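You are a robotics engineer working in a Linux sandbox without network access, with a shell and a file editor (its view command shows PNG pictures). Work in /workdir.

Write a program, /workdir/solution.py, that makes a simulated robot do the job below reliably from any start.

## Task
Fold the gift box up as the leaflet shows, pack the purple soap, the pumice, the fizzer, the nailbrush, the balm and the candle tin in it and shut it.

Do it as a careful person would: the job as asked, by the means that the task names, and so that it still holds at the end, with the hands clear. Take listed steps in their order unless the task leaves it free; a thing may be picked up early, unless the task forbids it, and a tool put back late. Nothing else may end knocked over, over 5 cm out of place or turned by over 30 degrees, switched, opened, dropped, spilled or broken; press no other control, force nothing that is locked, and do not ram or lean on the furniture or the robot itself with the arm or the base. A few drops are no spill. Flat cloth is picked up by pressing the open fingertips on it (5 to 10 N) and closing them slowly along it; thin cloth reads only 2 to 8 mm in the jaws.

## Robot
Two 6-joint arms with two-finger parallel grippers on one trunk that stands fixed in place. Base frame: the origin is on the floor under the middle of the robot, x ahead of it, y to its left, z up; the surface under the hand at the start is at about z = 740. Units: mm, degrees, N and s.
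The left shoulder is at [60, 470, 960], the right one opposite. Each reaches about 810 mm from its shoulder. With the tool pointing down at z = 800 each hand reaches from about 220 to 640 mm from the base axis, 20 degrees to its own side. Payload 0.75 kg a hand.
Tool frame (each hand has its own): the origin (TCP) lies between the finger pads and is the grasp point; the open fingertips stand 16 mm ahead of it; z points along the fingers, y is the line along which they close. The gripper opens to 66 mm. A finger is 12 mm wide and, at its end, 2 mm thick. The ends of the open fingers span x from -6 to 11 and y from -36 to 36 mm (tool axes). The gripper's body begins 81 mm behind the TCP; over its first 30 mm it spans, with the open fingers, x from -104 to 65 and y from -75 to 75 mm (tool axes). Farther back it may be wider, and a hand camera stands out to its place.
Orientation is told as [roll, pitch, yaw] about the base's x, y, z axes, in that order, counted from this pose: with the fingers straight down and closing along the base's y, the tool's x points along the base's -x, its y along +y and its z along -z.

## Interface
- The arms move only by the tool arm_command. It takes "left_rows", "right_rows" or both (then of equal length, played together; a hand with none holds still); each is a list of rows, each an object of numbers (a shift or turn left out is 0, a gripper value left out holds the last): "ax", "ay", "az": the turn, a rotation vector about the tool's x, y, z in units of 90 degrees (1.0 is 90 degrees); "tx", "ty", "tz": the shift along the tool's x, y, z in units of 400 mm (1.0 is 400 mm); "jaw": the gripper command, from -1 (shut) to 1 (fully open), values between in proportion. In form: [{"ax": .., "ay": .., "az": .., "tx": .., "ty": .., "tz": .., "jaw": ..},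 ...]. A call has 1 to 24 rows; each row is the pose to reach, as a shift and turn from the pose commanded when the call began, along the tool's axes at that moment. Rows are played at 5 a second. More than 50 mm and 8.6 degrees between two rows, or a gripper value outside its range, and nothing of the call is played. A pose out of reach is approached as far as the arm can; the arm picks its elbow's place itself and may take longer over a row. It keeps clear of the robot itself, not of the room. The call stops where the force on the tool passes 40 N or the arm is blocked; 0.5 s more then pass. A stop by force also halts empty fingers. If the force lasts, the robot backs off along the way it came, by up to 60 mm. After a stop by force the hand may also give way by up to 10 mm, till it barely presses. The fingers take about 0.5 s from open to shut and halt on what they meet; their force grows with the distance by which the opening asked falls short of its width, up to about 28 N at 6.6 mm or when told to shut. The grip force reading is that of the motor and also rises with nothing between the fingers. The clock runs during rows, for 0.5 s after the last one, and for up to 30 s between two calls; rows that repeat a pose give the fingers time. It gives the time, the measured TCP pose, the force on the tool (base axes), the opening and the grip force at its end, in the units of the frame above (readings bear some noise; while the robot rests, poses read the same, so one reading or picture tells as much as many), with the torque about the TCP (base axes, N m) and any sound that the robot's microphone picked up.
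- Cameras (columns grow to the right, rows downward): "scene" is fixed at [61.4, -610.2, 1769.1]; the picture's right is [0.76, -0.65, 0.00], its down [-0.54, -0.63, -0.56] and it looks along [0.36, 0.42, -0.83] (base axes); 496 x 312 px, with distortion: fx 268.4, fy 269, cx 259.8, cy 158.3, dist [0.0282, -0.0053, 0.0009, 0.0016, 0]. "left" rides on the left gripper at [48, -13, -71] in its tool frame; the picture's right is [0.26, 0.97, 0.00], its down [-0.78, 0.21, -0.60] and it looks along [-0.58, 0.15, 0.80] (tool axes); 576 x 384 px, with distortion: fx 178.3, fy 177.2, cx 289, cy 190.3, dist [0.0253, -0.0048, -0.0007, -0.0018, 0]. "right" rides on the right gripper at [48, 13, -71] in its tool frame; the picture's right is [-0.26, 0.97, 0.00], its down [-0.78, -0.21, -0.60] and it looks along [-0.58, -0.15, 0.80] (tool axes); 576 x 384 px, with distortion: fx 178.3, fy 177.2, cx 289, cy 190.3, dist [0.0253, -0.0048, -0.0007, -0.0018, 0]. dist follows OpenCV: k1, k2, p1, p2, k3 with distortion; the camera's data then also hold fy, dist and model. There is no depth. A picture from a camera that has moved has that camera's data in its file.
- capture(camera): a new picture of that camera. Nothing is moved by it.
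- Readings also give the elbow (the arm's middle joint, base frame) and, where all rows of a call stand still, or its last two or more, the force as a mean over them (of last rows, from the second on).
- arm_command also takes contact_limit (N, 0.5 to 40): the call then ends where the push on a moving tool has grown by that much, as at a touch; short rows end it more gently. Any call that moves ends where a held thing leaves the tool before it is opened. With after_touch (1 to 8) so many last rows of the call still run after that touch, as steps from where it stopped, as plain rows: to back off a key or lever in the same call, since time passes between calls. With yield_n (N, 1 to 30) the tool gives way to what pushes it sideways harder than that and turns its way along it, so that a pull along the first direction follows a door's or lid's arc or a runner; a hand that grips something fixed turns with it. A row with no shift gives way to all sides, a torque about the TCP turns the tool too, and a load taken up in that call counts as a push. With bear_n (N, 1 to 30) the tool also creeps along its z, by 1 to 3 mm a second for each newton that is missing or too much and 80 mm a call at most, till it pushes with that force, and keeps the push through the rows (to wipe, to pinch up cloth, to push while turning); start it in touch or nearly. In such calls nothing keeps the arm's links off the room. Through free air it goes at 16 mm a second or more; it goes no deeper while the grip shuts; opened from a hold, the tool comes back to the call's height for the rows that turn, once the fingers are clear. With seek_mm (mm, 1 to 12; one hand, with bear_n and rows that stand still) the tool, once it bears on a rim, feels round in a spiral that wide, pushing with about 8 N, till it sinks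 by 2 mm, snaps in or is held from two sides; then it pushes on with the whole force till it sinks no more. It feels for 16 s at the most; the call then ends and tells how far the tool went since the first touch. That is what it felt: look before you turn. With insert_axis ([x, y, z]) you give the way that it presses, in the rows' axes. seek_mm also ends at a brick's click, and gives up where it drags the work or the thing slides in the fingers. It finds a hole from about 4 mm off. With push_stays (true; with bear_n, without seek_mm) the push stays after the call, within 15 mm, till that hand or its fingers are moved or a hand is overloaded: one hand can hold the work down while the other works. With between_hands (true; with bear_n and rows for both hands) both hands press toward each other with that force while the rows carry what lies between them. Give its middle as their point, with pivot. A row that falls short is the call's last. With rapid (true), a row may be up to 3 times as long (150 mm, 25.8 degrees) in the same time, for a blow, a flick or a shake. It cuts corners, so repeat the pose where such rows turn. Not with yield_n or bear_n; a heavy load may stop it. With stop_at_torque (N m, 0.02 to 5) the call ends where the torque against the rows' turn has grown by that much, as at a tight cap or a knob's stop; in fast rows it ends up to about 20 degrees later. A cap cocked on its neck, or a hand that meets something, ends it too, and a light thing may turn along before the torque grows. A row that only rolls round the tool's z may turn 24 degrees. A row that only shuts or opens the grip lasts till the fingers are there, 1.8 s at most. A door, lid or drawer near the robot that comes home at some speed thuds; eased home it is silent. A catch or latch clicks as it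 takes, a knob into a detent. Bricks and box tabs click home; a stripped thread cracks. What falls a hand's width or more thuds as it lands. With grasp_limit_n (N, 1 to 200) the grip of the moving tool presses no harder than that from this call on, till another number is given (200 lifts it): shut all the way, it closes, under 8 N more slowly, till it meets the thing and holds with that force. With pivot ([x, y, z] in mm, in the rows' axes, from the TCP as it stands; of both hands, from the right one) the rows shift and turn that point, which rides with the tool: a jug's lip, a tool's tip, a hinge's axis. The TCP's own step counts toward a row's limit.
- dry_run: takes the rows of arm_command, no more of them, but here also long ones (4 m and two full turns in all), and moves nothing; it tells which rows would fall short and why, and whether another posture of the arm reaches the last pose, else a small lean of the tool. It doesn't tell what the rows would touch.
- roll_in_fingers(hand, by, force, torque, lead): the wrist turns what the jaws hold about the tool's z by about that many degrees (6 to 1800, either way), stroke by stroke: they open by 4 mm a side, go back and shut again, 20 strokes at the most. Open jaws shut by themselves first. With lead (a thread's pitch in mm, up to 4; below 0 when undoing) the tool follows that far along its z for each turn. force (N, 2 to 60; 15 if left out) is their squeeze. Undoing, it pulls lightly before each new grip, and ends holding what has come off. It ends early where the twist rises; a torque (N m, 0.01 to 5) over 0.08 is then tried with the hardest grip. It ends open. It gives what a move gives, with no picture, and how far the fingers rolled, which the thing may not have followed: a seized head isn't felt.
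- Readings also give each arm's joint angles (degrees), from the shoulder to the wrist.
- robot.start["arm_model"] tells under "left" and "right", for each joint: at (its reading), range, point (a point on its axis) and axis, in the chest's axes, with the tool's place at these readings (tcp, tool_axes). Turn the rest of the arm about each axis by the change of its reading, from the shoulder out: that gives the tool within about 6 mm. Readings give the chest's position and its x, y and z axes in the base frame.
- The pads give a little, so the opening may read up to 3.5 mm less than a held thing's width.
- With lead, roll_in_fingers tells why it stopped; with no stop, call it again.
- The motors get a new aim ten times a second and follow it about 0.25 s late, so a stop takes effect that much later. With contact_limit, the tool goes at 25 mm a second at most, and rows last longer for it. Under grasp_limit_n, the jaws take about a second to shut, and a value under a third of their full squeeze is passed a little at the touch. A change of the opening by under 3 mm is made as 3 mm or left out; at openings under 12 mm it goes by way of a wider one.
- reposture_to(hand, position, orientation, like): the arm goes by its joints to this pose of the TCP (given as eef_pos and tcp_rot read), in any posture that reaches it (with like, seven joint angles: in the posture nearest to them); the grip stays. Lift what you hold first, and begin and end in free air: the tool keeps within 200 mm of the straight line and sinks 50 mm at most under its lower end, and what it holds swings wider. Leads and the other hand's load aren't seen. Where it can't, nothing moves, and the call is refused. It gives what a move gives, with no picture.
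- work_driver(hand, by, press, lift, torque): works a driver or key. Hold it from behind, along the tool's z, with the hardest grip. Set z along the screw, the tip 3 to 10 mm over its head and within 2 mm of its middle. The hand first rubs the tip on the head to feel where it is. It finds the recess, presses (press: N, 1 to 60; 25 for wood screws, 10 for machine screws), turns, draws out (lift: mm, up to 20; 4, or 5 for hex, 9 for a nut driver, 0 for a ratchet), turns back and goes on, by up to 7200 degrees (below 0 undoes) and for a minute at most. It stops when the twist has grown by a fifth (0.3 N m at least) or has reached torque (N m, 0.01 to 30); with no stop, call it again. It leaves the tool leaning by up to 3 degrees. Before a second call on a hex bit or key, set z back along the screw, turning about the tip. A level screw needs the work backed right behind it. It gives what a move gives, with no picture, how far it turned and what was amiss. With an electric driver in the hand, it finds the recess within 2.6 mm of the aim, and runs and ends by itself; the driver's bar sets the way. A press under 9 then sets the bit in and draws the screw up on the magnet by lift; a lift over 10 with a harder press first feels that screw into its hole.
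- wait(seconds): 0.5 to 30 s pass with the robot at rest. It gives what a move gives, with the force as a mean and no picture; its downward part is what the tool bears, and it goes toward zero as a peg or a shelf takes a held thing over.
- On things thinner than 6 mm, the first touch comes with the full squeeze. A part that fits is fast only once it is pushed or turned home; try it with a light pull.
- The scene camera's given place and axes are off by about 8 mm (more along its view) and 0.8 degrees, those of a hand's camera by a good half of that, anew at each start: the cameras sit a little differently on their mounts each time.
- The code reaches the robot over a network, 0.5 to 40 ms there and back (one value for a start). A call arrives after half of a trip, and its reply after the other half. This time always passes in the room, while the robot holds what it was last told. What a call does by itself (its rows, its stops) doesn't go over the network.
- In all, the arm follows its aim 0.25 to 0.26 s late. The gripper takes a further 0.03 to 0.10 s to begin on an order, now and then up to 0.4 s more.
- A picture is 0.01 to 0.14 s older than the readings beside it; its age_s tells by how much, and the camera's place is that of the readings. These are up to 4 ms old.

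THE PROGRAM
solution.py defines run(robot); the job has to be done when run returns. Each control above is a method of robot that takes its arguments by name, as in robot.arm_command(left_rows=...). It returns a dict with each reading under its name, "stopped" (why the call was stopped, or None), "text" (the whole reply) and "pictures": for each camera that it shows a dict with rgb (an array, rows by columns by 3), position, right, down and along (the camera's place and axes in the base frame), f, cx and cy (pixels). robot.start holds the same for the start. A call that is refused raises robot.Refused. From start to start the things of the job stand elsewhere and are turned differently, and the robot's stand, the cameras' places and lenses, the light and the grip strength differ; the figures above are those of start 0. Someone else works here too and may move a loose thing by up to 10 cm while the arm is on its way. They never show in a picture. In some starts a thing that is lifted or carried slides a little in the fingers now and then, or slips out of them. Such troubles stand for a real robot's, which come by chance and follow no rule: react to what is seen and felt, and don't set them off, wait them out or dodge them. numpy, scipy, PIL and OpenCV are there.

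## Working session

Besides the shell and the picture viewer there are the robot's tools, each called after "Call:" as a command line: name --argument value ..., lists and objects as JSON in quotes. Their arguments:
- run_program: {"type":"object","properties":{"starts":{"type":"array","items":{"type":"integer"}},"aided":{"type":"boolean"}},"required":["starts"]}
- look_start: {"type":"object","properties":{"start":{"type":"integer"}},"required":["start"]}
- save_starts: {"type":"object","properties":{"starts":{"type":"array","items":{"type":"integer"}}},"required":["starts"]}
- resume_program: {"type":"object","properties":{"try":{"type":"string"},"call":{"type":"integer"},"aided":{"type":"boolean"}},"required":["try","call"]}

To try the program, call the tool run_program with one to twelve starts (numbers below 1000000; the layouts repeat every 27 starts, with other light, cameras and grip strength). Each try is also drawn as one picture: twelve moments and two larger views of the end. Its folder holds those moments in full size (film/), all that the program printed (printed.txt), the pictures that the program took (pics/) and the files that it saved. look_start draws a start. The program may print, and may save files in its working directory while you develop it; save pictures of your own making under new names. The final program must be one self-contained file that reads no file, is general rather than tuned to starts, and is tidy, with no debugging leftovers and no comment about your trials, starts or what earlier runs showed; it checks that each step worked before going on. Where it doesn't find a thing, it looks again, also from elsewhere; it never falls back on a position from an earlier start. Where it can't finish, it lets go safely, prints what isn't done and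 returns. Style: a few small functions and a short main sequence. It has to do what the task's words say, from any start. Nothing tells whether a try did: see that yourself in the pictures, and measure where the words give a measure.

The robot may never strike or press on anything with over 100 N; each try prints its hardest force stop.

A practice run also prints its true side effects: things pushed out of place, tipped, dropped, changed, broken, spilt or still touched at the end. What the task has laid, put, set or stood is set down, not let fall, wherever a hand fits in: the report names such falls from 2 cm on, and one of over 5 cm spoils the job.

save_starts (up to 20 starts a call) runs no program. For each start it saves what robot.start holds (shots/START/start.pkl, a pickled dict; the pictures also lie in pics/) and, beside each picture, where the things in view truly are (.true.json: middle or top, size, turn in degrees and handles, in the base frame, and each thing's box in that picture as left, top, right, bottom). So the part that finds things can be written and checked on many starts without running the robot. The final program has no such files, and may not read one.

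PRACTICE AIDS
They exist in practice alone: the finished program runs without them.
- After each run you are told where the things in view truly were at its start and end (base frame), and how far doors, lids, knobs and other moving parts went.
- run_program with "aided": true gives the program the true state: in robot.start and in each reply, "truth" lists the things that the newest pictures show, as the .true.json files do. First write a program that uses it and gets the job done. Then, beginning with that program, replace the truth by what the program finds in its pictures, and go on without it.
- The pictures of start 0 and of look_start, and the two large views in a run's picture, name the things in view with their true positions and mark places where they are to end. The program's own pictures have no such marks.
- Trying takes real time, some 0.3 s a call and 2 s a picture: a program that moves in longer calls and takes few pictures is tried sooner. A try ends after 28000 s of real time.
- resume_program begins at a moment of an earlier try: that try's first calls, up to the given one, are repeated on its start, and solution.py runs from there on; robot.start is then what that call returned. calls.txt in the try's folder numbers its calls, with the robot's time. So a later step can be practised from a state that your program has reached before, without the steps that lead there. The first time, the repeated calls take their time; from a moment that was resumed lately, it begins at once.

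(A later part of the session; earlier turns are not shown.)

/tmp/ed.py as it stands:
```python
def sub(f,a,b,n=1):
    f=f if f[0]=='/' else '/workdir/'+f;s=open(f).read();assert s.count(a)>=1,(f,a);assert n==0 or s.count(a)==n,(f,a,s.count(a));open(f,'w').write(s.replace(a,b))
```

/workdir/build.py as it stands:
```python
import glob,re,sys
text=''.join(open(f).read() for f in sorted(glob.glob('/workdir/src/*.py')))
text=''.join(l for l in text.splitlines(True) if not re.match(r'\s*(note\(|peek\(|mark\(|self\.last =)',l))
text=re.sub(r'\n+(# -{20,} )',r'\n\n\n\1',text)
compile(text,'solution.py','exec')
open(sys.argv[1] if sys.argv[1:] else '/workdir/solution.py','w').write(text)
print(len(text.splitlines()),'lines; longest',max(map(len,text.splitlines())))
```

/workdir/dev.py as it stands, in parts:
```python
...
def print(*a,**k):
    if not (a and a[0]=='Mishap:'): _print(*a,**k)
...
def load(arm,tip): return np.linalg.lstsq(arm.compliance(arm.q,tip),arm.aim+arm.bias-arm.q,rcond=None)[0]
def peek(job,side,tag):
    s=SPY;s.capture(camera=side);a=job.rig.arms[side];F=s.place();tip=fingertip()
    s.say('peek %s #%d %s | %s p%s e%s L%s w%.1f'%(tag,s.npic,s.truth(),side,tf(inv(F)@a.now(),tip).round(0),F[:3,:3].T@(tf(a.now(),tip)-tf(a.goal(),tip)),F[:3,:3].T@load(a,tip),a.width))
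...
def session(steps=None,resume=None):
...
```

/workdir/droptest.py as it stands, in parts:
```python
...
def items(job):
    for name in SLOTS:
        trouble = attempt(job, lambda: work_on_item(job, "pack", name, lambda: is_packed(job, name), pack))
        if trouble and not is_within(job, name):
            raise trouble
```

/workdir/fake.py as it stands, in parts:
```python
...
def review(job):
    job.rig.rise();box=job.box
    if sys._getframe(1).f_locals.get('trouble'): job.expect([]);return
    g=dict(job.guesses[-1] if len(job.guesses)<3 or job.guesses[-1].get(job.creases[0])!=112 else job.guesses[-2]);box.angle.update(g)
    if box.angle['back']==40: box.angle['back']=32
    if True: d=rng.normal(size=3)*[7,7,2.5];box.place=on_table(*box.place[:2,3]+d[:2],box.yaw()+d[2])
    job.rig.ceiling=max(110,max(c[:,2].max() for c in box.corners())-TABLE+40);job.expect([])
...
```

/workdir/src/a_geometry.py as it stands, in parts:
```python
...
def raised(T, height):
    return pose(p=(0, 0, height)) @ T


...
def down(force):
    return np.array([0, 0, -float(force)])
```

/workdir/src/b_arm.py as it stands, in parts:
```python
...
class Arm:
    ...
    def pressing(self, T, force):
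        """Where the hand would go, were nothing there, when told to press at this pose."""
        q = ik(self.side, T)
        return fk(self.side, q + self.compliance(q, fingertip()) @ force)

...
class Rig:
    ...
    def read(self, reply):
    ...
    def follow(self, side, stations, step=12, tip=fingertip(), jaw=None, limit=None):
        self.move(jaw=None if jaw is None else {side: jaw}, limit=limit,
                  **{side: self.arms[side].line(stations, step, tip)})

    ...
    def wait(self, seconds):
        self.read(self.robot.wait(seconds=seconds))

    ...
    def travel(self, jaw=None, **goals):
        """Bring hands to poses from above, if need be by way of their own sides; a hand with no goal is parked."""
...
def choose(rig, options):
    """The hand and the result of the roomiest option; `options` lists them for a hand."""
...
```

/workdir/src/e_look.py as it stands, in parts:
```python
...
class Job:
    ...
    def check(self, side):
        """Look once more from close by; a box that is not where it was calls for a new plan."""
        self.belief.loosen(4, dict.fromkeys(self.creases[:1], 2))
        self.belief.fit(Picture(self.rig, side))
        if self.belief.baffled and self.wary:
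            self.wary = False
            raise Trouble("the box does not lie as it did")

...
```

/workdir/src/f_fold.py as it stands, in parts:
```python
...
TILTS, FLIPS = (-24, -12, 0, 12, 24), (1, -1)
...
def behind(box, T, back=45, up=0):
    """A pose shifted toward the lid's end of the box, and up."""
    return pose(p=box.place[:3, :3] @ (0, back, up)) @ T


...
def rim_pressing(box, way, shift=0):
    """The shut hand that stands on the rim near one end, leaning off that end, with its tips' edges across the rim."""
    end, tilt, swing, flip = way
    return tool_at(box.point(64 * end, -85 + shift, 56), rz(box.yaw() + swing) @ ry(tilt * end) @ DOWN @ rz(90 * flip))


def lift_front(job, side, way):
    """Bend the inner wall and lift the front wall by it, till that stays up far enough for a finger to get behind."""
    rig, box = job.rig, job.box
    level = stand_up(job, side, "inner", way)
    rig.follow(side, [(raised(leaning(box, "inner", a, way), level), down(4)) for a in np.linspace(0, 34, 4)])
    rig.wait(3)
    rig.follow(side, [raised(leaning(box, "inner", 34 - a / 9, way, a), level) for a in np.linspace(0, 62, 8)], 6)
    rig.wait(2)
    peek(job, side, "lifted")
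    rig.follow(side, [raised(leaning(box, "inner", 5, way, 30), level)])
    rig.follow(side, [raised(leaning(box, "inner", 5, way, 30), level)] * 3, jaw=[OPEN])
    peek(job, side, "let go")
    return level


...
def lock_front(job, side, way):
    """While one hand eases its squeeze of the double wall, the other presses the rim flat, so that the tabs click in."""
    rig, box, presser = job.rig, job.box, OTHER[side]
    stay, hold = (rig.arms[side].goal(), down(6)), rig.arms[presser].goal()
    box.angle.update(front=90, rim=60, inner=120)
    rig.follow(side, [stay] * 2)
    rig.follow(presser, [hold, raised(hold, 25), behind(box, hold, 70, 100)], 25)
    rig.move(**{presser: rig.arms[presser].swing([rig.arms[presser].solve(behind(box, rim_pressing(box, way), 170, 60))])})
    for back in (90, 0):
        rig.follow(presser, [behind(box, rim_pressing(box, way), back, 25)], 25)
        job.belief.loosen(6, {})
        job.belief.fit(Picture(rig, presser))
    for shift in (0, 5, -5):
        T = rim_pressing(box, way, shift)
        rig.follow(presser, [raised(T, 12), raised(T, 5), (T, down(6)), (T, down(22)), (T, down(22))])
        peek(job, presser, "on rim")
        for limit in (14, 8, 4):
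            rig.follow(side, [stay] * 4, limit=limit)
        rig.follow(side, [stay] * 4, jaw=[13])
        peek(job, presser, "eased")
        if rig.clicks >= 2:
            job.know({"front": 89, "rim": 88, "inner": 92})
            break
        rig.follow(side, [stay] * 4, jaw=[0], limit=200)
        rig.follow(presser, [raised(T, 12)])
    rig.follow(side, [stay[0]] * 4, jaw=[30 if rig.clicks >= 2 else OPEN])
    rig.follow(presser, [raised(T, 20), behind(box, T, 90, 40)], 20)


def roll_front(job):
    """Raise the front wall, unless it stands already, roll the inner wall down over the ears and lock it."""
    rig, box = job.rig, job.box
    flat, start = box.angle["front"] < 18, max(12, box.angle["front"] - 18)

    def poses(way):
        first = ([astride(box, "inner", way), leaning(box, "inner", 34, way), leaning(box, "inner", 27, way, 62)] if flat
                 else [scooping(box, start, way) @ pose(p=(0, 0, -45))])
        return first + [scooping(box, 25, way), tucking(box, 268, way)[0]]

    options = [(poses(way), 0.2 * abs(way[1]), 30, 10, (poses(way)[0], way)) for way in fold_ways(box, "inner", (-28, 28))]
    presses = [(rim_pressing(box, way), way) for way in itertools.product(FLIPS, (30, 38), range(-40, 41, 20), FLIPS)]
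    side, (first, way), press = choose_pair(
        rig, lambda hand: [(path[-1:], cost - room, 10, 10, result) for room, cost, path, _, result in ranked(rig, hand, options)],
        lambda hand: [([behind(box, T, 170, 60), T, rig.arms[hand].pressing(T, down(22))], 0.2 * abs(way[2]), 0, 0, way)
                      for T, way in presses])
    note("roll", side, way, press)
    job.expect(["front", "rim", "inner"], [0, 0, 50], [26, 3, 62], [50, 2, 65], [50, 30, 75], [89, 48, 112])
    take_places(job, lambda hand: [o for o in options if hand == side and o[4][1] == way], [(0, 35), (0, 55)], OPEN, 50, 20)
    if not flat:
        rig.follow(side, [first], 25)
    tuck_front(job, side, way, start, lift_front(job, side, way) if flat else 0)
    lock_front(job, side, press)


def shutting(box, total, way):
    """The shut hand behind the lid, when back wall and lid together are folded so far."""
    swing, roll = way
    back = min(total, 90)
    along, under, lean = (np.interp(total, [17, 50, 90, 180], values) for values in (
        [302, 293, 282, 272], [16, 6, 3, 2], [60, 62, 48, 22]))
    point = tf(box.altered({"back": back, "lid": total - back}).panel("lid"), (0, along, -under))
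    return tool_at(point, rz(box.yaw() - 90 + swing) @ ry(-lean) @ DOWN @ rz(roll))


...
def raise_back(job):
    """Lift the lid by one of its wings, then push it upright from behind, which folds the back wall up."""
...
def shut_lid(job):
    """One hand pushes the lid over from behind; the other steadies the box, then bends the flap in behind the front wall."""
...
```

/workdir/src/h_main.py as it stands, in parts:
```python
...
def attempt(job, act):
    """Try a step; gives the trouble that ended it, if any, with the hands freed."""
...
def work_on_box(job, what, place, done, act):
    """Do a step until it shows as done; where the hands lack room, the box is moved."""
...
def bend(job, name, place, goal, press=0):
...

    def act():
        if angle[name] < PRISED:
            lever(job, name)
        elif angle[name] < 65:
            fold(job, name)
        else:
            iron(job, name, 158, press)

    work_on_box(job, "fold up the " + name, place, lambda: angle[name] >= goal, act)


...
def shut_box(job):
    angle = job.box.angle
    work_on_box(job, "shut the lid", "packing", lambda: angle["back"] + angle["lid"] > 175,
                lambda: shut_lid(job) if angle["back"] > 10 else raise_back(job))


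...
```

```bash
cd /workdir; sed -n '/^def fold_ear/,/^def scooping/p' src/f_fold.py; cat > /tmp/rb2.py <<'E'
import sys,glob,re,pickle,numpy as np
rows=[]
for d in sorted(glob.glob('runs/0[789]*_start*')):
    if int(d[5:8]) not in (73,74,80,82,92,95): continue
    try: L=pickle.load(open(d+'/log.pkl','rb'))
    except Exception: continue
    log=open(d+'/log.txt').read()
    for m in re.finditer(r'fit raise_back #(\d+)',log):
        i=int(m[1]);e=L['shots'][i];e0=L['shots'][i-1]
        def last(k,j,step=-1):
            while j in L['shots'] and k not in L['shots'][j]['fresh']: j+=step
            return L['shots'][j]['ang'][k] if j in L['shots'] else np.nan
        rows.append((last('rim',i,1)-last('rim',i-1),d[5:].replace('_start','.'),*[last(k,i-1) for k in ('rim','back','back ear+','back ear-','side+','side-')],e['cam'][0],*[last(k,i,1) for k in ('back ear+','back ear-')]))
rows.sort()
for r in rows[:10]+rows[10::4]: print('%5.1f %-8s rim %.0f back %3.0f be %.0f %.0f sides %.0f %.0f %s after be %.0f %.0f'%r)
E
python3 /tmp/rb2.py
```

```text
def fold_ear(job, name):
    """Pinch an ear from above and twist it round while the other hand keeps the blank from turning."""
    rig, box, end = job.rig, job.box, 152
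    wall, up = PANELS[name][0], np.sign(box.crease(name)[2, 1])

    def grip(angle, flip, stand=87):
        return pinching(box.altered({name: max(angle, -12), wall: stand}), name, 44, 6 * up, 90 * up, flip, 3 * (angle > 20))

    def options(hand):
        paths = {flip: [grip(a, flip) for a in np.linspace(box.angle[name], end, 6)] for flip in FLIPS}
        return [(poses, 0, 10, 60, (poses[0], flip)) for flip, poses in paths.items()]

    job.expect([name], [-60], [-30], [0], [40])
    side, flip = take_places(job, options, [(0, -117 if name.startswith("back") else 120)], 60, 60, 12)
    start = box.angle[name]
    rig.follow(side, [grip(start, flip, box.angle[wall])])
    rig.follow(side, [grip(start, flip, box.angle[wall])], jaw=0)
    must_pinch(job, side, name)
    rig.follow(side, [grip(a, flip) for a in np.linspace(start, end, 12)])
    rig.wait(4)
    note("ear", name, side, flip, start, "w %.1f" % rig.arms[side].width)
    must_pinch(job, side, name)
    job.know({name: 89})
    rig.follow(side, [grip(a, flip) for a in np.linspace(end, 88, 6)])
    rig.follow(side, [grip(88, flip)], jaw=24)
    let_go(job, OTHER[side])


def scooping(box, angle, way):
-12.8 095.422  rim 86 back   5 be 76 80 sides 89 89 r after be 86 86
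 -9.3 092.408  rim 88 back  -0 be 89 78 sides 89 89 l after be 89 88
 -6.8 074.78   rim 86 back  -0 be 79 88 sides 89 89 r after be 88 88
 -3.5 073.63   rim 87 back  -0 be 80 88 sides 90 89 r after be 86 88
 -2.3 082.335  rim 88 back  -0 be 89 81 sides 89 89 l after be 89 86
 -1.4 080.314  rim 87 back  -0 be 81 88 sides 89 89 r after be 89 88
 -0.9 074.60   rim 86 back   0 be 88 80 sides 89 89 l after be 88 89
 -0.3 073.56   rim 85 back   0 be 88 80 sides 89 89 l after be 88 87
 -0.2 073.80   rim 86 back   0 be 81 88 sides 89 89 r after be 86 88
 -0.2 092.406  rim 88 back  -0 be 88 82 sides 89 89 l after be 88 88
 -0.1 074.68   rim 87 back   0 be 88 88 sides 89 89 l after be 88 89
 -0.1 080.321  rim 87 back  -0 be 88 88 sides 90 89 r after be 89 88
 -0.1 080.307  rim 89 back  -0 be 88 88 sides 89 90 l after be 88 89
 -0.1 082.338  rim 84 back   0 be 88 88 sides 89 89 l after be 88 89
 -0.1 092.416  rim 90 back  16 be 88 88 sides 89 89 l after be 88 89
  0.0 073.63   rim 83 back  -0 be 86 88 sides 89 89 r after be 89 88
  0.0 073.80   rim 86 back  15 be 86 88 sides 89 89 r after be 87 88
  0.0 074.58   rim 87 back  -0 be 88 88 sides 89 89 l after be 88 89
  0.0 074.65   rim 88 back  -0 be 88 88 sides 89 89 l after be 88 89
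  0.0 080.307  rim 88 back  -0 be 88 88 sides 89 90 l after be 88 89
  0.0 082.314  rim 85 back  -0 be 88 88 sides 89 89 r after be 89 88
  0.0 082.332  rim 87 back  -0 be 89 88 sides 89 90 l after be 89 89
  0.0 092.414  rim 92 back  -0 be 88 89 sides 90 90 r after be 89 89
  0.0 092.422  rim 87 back  -0 be 88 89 sides 89 89 r after be 89 89
```

```bash
cd /workdir; python3 - <<'E'
import pickle,glob,re
for d in ['095_start422','092_start408','074_start78','073_start63','082_start335','080_start314','074_start60','073_start56','073_start80','092_start406','092_start414']:
    d='runs/'+d
    L=pickle.load(open(d+'/log.pkl','rb'));S=pickle.load(open(d+'/states.pkl','rb'));log=open(d+'/log.txt').read()
    for k in ('back ear+','back ear-'):
        last=None;o=[];prev=0
        for i,e in L['shots'].items():
            if k in e['fresh'] and e['ang'][k]>60:
                r=e['ang'][k]
                if last is None or abs(r-last)>2.5:
                    m=[S['marks'][c][0][:17] for c in S['marks'] if c<e['call']][-1:]
                    o.append('%d-%d(%s) %.0f'%(prev,e['call'],m[0] if m else '',r))
                last=r
            if k in e['fresh']: prev=e['call']
        if any(float(x.split()[-1])<85 for x in o): print(d[5:],k,' | '.join(o))
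E
```

```text
095_start422 back ear+ 0-756(pack nailbrush) 89 | 957-966(pack fizzer) 76 | 966-982(shut the lid) 86 | 982-998(shut the lid) 89
095_start422 back ear- 0-756(pack nailbrush) 89 | 932-941(pack candle tin) 80 | 975-982(shut the lid) 86 | 982-992(shut the lid) 89
092_start408 back ear- 325-335(fold in the back ) 89 | 411-415(roll the front wa) 78 | 598-627(fold up the wing-) 88 | 729-738(pack balm) 82
074_start78 back ear+ 281-291(fold in the back ) 89 | 392-396(roll the front wa) 79 | 573-603(raise the back wa) 88 | 788-797(pack fizzer) 82 | 797-828(shut the lid) 90
074_start78 back ear- 319-329(fold in the back ) 89 | 763-772(pack candle tin) 82 | 797-828(shut the lid) 90
073_start63 back ear+ 254-264(fold in the back ) 89 | 345-349(roll the front wa) 80 | 515-538(raise the back wa) 86 | 709-718(pack fizzer) 84 | 718-749(shut the lid) 90
073_start63 back ear- 283-293(fold in the back ) 89 | 683-692(pack candle tin) 83 | 718-749(shut the lid) 90
082_start335 back ear- 281-292(fold in the back ) 88 | 347-351(roll the front wa) 81 | 530-541(fold up the wing-) 86 | 628-637(pack balm) 84 | 684-737(shut the lid) 90
080_start314 back ear+ 313-323(fold in the back ) 90 | 429-433(roll the front wa) 85 | 433-442(roll the front wa) 81 | 613-646(fold up the wing-) 89
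074_start60 back ear- 300-311(fold in the back ) 89 | 372-376(roll the front wa) 81 | 544-595(pack pumice) 89 | 663-672(pack balm) 84 | 719-772(shut the lid) 90
073_start56 back ear- 267-277(fold in the back ) 89 | 326-330(roll the front wa) 80 | 502-513(raise the back wa) 87 | 665-674(pack balm) 84 | 721-775(shut the lid) 89
073_start80 back ear+ 231-241(fold in the back ) 88 | 329-333(roll the front wa) 81 | 509-516(raise the back wa) 86 | 713-722(pack fizzer) 84 | 722-753(shut the lid) 90
073_start80 back ear- 260-270(fold in the back ) 89 | 687-696(pack candle tin) 84 | 722-753(shut the lid) 90
092_start406 back ear- 329-339(fold in the back ) 89 | 395-399(roll the front wa) 82 | 575-604(fold up the wing-) 88 | 721-730(pack balm) 83 | 782-841(shut the lid) 90
092_start414 back ear+ 272-282(fold in the back ) 89 | 799-808(pack fizzer) 84 | 808-840(shut the lid) 90
```

```bash
cd /workdir; python3 - <<'E'
exec(open('/tmp/ed.py').read())
sub('src/f_fold.py','''def lift_front(job, side, way):''','''def rim_ways(job, side):
    return [([behind(job.box, T, 170, 60), T, job.rig.arms[side].pressing(T, down(22))], 0.2 * abs(way[2]), 0, 0, way)
            for way in itertools.product(FLIPS, (30, 38), range(-40, 41, 20), FLIPS) for T in [rim_pressing(job.box, way)]]


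def bearing_down(T):
    return [raised(T, 12), raised(T, 5), (T, down(6)), (T, down(22)), (T, down(22))]


def lift_front(job, side, way):''')
sub('src/f_fold.py','''        rig.follow(presser, [raised(T, 12), raised(T, 5), (T, down(6)), (T, down(22)), (T, down(22))])
''','''        rig.follow(presser, bearing_down(T))
''')
sub('src/f_fold.py','''    presses = [(rim_pressing(box, way), way) for way in itertools.product(FLIPS, (30, 38), range(-40, 41, 20), FLIPS)]
''','')
sub('src/f_fold.py','''        lambda hand: [([behind(box, T, 170, 60), T, rig.arms[hand].pressing(T, down(22))], 0.2 * abs(way[2]), 0, 0, way)
                      for T, way in presses])
''','''        lambda hand: rim_ways(job, hand))
''')
sub('src/f_fold.py','''def shutting(box, total, way):''','''def seat_tabs(job):
    """Press the rim home once more: a back wall that is raised against its ears can lever the tabs up in their slots."""
    rig, box = job.rig, job.box
    side, way = choose(rig, lambda hand: rim_ways(job, hand))
    rig.travel(jaw={side: 0}, **{side: behind(box, rim_pressing(box, way), 70, 25)})
    job.check(side)
    T = rim_pressing(box, way)
    rig.follow(side, [raised(T, 20)], 25)
    rig.follow(side, bearing_down(T))
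    rig.wait(1)
    peek(job, side, "seated")
    rig.follow(side, [raised(T, 20), behind(box, T, 90, 40)], 20)


def shutting(box, total, way):''')
sub('src/h_main.py','''    work_on_box(job, "shut the lid", "packing", lambda: angle["back"] + angle["lid"] > 175,
                lambda: shut_lid(job) if angle["back"] > 10 else raise_back(job))
''','''
    def act():
        if angle["back"] <= 10:
            return raise_back(job)
        if angle["back"] + angle["lid"] < 100:
            attempt(job, lambda: seat_tabs(job))
        shut_lid(job)

    work_on_box(job, "shut the lid", "packing", lambda: angle["back"] + angle["lid"] > 175, act)
''')
E
sed -n '/^def behind/,/^def awkward/p' src/f_fold.py; cat > solution.py <<'E'
exec(open('/workdir/dev.py').read())
run=session([shut_box],resume=('095_start422',999))
E
```

```text
def behind(box, T, back=45, up=0):
    """A pose shifted toward the lid's end of the box, and up."""
    return pose(p=box.place[:3, :3] @ (0, back, up)) @ T


def awkward(way):
```

Call:
resume_program --try "095_start422" --call 999 --aided true

```text
start 422: the program ran to its end; ended at 1837 s after 41 calls; force stops 0; side effects: none; picture: runs/096_start422/film.png
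truly, at the start (base frame, mm): gift box middle [491.0, 58.0, 741.0], turned 156.0 degrees; purple soap middle [338.0, 230.0, 750.0], turned -40.0 degrees; gift box inside top [490.0, 56.0, 743.0], turned 156.0 degrees; pumice middle [411.0, 473.0, 750.0], turned 34.0 degrees; fizzer middle [450.0, -383.0, 749.0], turned -104.0 degrees; nailbrush middle [687.0, -382.0, 751.0], turned -55.0 degrees; balm middle [408.0, 327.0, 749.0], turned 108.0 degrees; candle tin middle [556.0, -338.0, 749.0], turned 151.0 degrees; gift box right side middle [388.0, 104.0, 741.0], turned to 0.0 degrees (shut 90.0, open 0.0); gift box right back ear middle [340.0, -2.0, 741.0], turned to 0.0 degrees (shut 90.0, open 0.0); gift box right front ear middle [437.0, 211.0, 741.0], turned to -0.0 degrees (shut 90.0, open 0.0); gift box back wall middle [442.0, -49.0, 741.0], turned to -0.0 degrees (shut 90.0, open 0.0); gift box front wall middle [539.0, 165.0, 741.0], turned to -0.0 degrees (shut 90.0, open 0.0); gift box right lid wing middle [302.0, -112.0, 741.0], turned to 0.0 degrees (shut 90.0, open 0.0); gift box wall top middle [551.0, 191.0, 741.0], turned to -0.0 degrees (shut 90.0, open 0.0); gift box inner wall middle [563.0, 217.0, 741.0], turned to 0.0 degrees (shut 90.0, open 0.0)
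truly, at the end (base frame, mm): gift box wall top middle [375.0, 73.0, 793.0], turned to 84.0 degrees (shut 90.0, open 0.0); gift box back wall middle [413.0, -104.0, 767.0], turned to 87.6 degrees (shut 90.0, open 0.0); gift box front wall middle [374.0, 76.0, 767.0], turned to 89.5 degrees (shut 90.0, open 0.0); gift box inner wall middle [376.0, 69.0, 768.0], turned to 95.2 degrees (shut 90.0, open 0.0); gift box lid middle [395.0, -21.0, 790.0], turned to 94.0 degrees (shut 90.0, open 0.0); gift box right lid wing middle [313.0, -35.0, 770.0], turned to 88.1 degrees (shut 90.0, open 0.0); gift box right side middle [309.0, -32.0, 767.0], turned to 89.6 degrees (shut 90.0, open 0.0); gift box left side middle [478.0, 4.0, 767.0], turned to 89.6 degrees (shut 90.0, open 0.0); leaflet middle [777.0, 104.0, 873.0], turned -99.0 degrees
truly, parts that move: gift box right side turns from 90 (shut) to 0 (open) degrees: 0 at the start, 0 to 89.6 on the way, 89.6 at the end; gift box right back ear turns from 90 (shut) to 0 (open) degrees: 0 at the start, 0 to 89.4 on the way, 89.4 at the end; gift box right front ear turns from 90 (shut) to 0 (open) degrees: -0 at the start, -0 to 90.7 on the way, 89.6 at the end; gift box back wall turns from 90 (shut) to 0 (open) degrees: -0 at the start, -0 to 88.2 on the way, 87.6 at the end; gift box front wall turns from 90 (shut) to 0 (open) degrees: -0 at the start, -0 to 90.6 on the way, 89.5 at the end; gift box right lid wing turns from 90 (shut) to 0 (open) degrees: 0 at the start, 0 to 91.5 on the way, 88.1 at the end; gift box wall top turns from 90 (shut) to 0 (open) degrees: -0 at the start, -0 to 86.4 on the way, 84 at the end; gift box inner wall turns from 90 (shut) to 0 (open) degrees: 0 at the start, 0 to 106.6 on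 the way, 95.2 at the end
DONE t=1836 cpu=3
```

```bash
cd /workdir; cat runs/096_start422/log.txt | cut -c1-200 | head -40
```

```text
 999 1764 == shut the lid | box (395,-6,-168) front=87 rim=92 inner=92 back=35 flap=79 s+=89 w+=85 be+=90 fe+=90 s-=88 w-=88 be-=90 fe-=80
 999 1764 score ((-3,left),(15,right))
1004 1775 fit check #1 r ok (60, 9) err(0,4,0) rim=92~6.9/72 inner=92~8.3/107 back=35~1.3/24 fe-=80~1.9/90
1008 1780 peek seated #2 (393,-8,-168) s+=89 be+=88 fe+=90 back=24 front=90 rim=84 inner=96 fe-=90 s-=89 | right p[ 65. -87.  54.] e[ 1.6  1.9 -1.7] L[ -2.9  -3.7 -23.6] w0.0
1009 1783 right gap 16 room 30 30
1015 1795 fit check #3 l BAD (28, 22) err(1,4,0) rim=92~6.9/84 back=35~1.3/24? lid=0~2.4/9
1019 1805 peek 140 #4 (393,-9,-168) fe+=91 front=91 w+=86 rim=84 inner=95 flap=78 w-=88 lid=48 | left p[ -0. -88.  56.] e[0.7 0.1 0.9] L[ -3.    6.3 -15.8] w0.0
1022 1808 peek 161 #5 (393,-9,-168) fe+=90 front=90 rim=84 inner=95 flap=78 w-=88 lid=68 s-=89 | left p[  -1. -113.   81.] e[ 0.2 -0.9  1.2] L[-3.1  6.5 -4.4] w0.0
1024 1811 peek flap in #6 (393,-9,-168) fe+=90 front=90 rim=84 inner=95 flap=109 w-=88 lid=68 s-=89 | left p[ -3. -73.  82.] e[-2.3 -2.9  0.2] L[-2.5  7.2 -3.6] w0.0
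1026 1813 peek 173 #7 (394,-13,-168) s+=89 fe+=90 front=90 rim=84 inner=95 flap=105 w-=88 lid=84 s-=89 | left p[ -3. -77.  64.] e[-2.  -2.1 -0.7] L[-1.2  3.9 -1.3] w0.0
1026 1813 lid short by 2.2
1031 1820 peek pressed #8 (393,-14,-168) s+=90 fe+=90 back=88 front=90 rim=84 inner=95 w-=88 lid=94 s-=90 | left p[  -1. -135.   77.] e[ 1.5 -0.2  1.6] L[-4.4  8.2 -5.9] w0.0
1031 1820 lid short by -8.1
1036 1825 fit review #9 l ok (38, 7) err(2,-0,-0) rim=92~7.2/84 back=83~4.1/88 lid=95~3.9/94 R72:-18 10:-27 0:-29 45:-35
1036 1825 fit review #10 r ok (47, 2) err(3,2,-0) rim=93~7.1/84 back=85~1.8/88? lid=93~2.1/94 flap=79~3.8/86 R84:-26 10:-59
1040 1836 fit review #11 l ok (32, 3) err(3,2,-0) rim=93~7.1/84 back=85~1.6/88 lid=94~2.0/94 flap=79~3.8/86 R88:-36
```

```bash
cd /workdir; python3 - <<'E'
exec(open('/tmp/ed.py').read())
sub('src/h_main.py','''        if angle["back"] <= 10:
            return raise_back(job)
        if angle["back"] + angle["lid"] < 100:
            attempt(job, lambda: seat_tabs(job))
        shut_lid(job)
''','''        if 10 < angle["back"] + angle["lid"] < 60 and attempt(job, lambda: seat_tabs(job)):
            job.review()
        move = shut_lid if angle["back"] > 10 else raise_back
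        move(job)
''')
sub('src/f_fold.py','''behind(box, rim_pressing(box, way), 70, 25)})''','''behind(box, rim_pressing(box, way), 50, 25)})''')
E
python3 build.py; wc solution.py; tail -25 fake.py | head -30; export OMP_NUM_THREADS=1 OPENBLAS_NUM_THREADS=1; (python3 fake.py 0 3 | tail -12 | cut -c1-150 & python3 fake.py 1 8 | tail -12| cut -c1-150; wait)
```

```text
1931 lines; longest 147
 1931 12092 94170 solution.py
    t=job.rig.table=Table.__new__(Table);G=grid(t.CORNER,(850,620),8);t.bare=np.ones(G.shape[:2],np.float32)
    x0=max(600,max(c[:,0].max() for c in job.box.corners())+20);L=(G[...,0]>x0)&(abs(G[...,1])<300)
    for p in job.items.values():
        if p[0,3]>x0-60: L&=G[...,1]*np.sign(p[1,3])<abs(p[1,3])-70
    t.gaps=np.minimum(cv2.distanceTransform(np.uint8(~L),cv2.DIST_L2,5)*8,120)
def review(job):
    job.rig.rise();box=job.box
    if sys._getframe(1).f_locals.get('trouble'): job.expect([]);return
    g=dict(job.guesses[-1] if len(job.guesses)<3 or job.guesses[-1].get(job.creases[0])!=112 else job.guesses[-2]);box.angle.update(g)
    if box.angle['back']==40: box.angle['back']=32
    if True: d=rng.normal(size=3)*[7,7,2.5];box.place=on_table(*box.place[:2,3]+d[:2],box.yaw()+d[2])
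    job.rig.ceiling=max(110,max(c[:,2].max() for c in box.corners())-TABLE+40);job.expect([])
def fit(B,p,fingers=False):
    if len(B.rivals)==3: B.box.angle['back']=17
STEPS[0]=Job.survey=survey;Job.review=review;Job.check=lambda *a:None;Job.spot=lambda *a:True;Belief.fit=fit
Picture=lambda *a:None;peek=lambda *a:None;must_hold=must_pinch=lambda *a:True
def seek(job,name): raise RuntimeError('seek '+name)
Job.seek=seek;Rig.anchor=lambda *a:None
_lock=lock_front
def lock_front(job,*a): job.rig.clicks=2;_lock(job,*a)
for n in map(int,sys.argv[1:]):
    os.makedirs('/tmp/fk/%d'%n,exist_ok=True);os.chdir('/tmp/fk/%d'%n);print(n,end=' ');session()(Fake(n));L=open('log.txt').read().split('\n')
    print('   carries:',[L[i-1].split('|')[0][13:].strip() for i,l in enumerate(L) if 'no room' in l],'parked',sum('== put' in l for l in L))
    for l in L:
        if 'WARN' in l or 'TROUBLE' in l: print('  ',l[:170])
0 DONE t=1191 cpu=25
   carries: ['fold in the back ear+', 'roll the front wall', 'fold up the wing-'] parked 3
    334  694 WARN ROBOT fold up the wing- ['order:225', 'land:283'] ('left',)
    573 1175 WARN GAP shut the lid ['order:225', 'shut_lid:472'] (17,)
3 DONE t=1228 cpu=39
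   carries: ['fold in the back ear+', 'roll the front wall'] parked 5
    598 1212 WARN GAP shut the lid ['order:225', 'shut_lid:472'] (16,)
1 DONE t=1252 cpu=43
   carries: ['fold in the back ear+', 'roll the front wall', 'fold up the wing-'] parked 5
    371  751 WARN ROBOT fold up the wing- ['order:225', 'land:283'] ('left',)
8 DONE t=1156 cpu=34
   carries: ['fold in the back ear+', 'roll the front wall'] parked 4
    573 1141 WARN GAP shut the lid ['order:225', 'shut_lid:472'] (17,)
```

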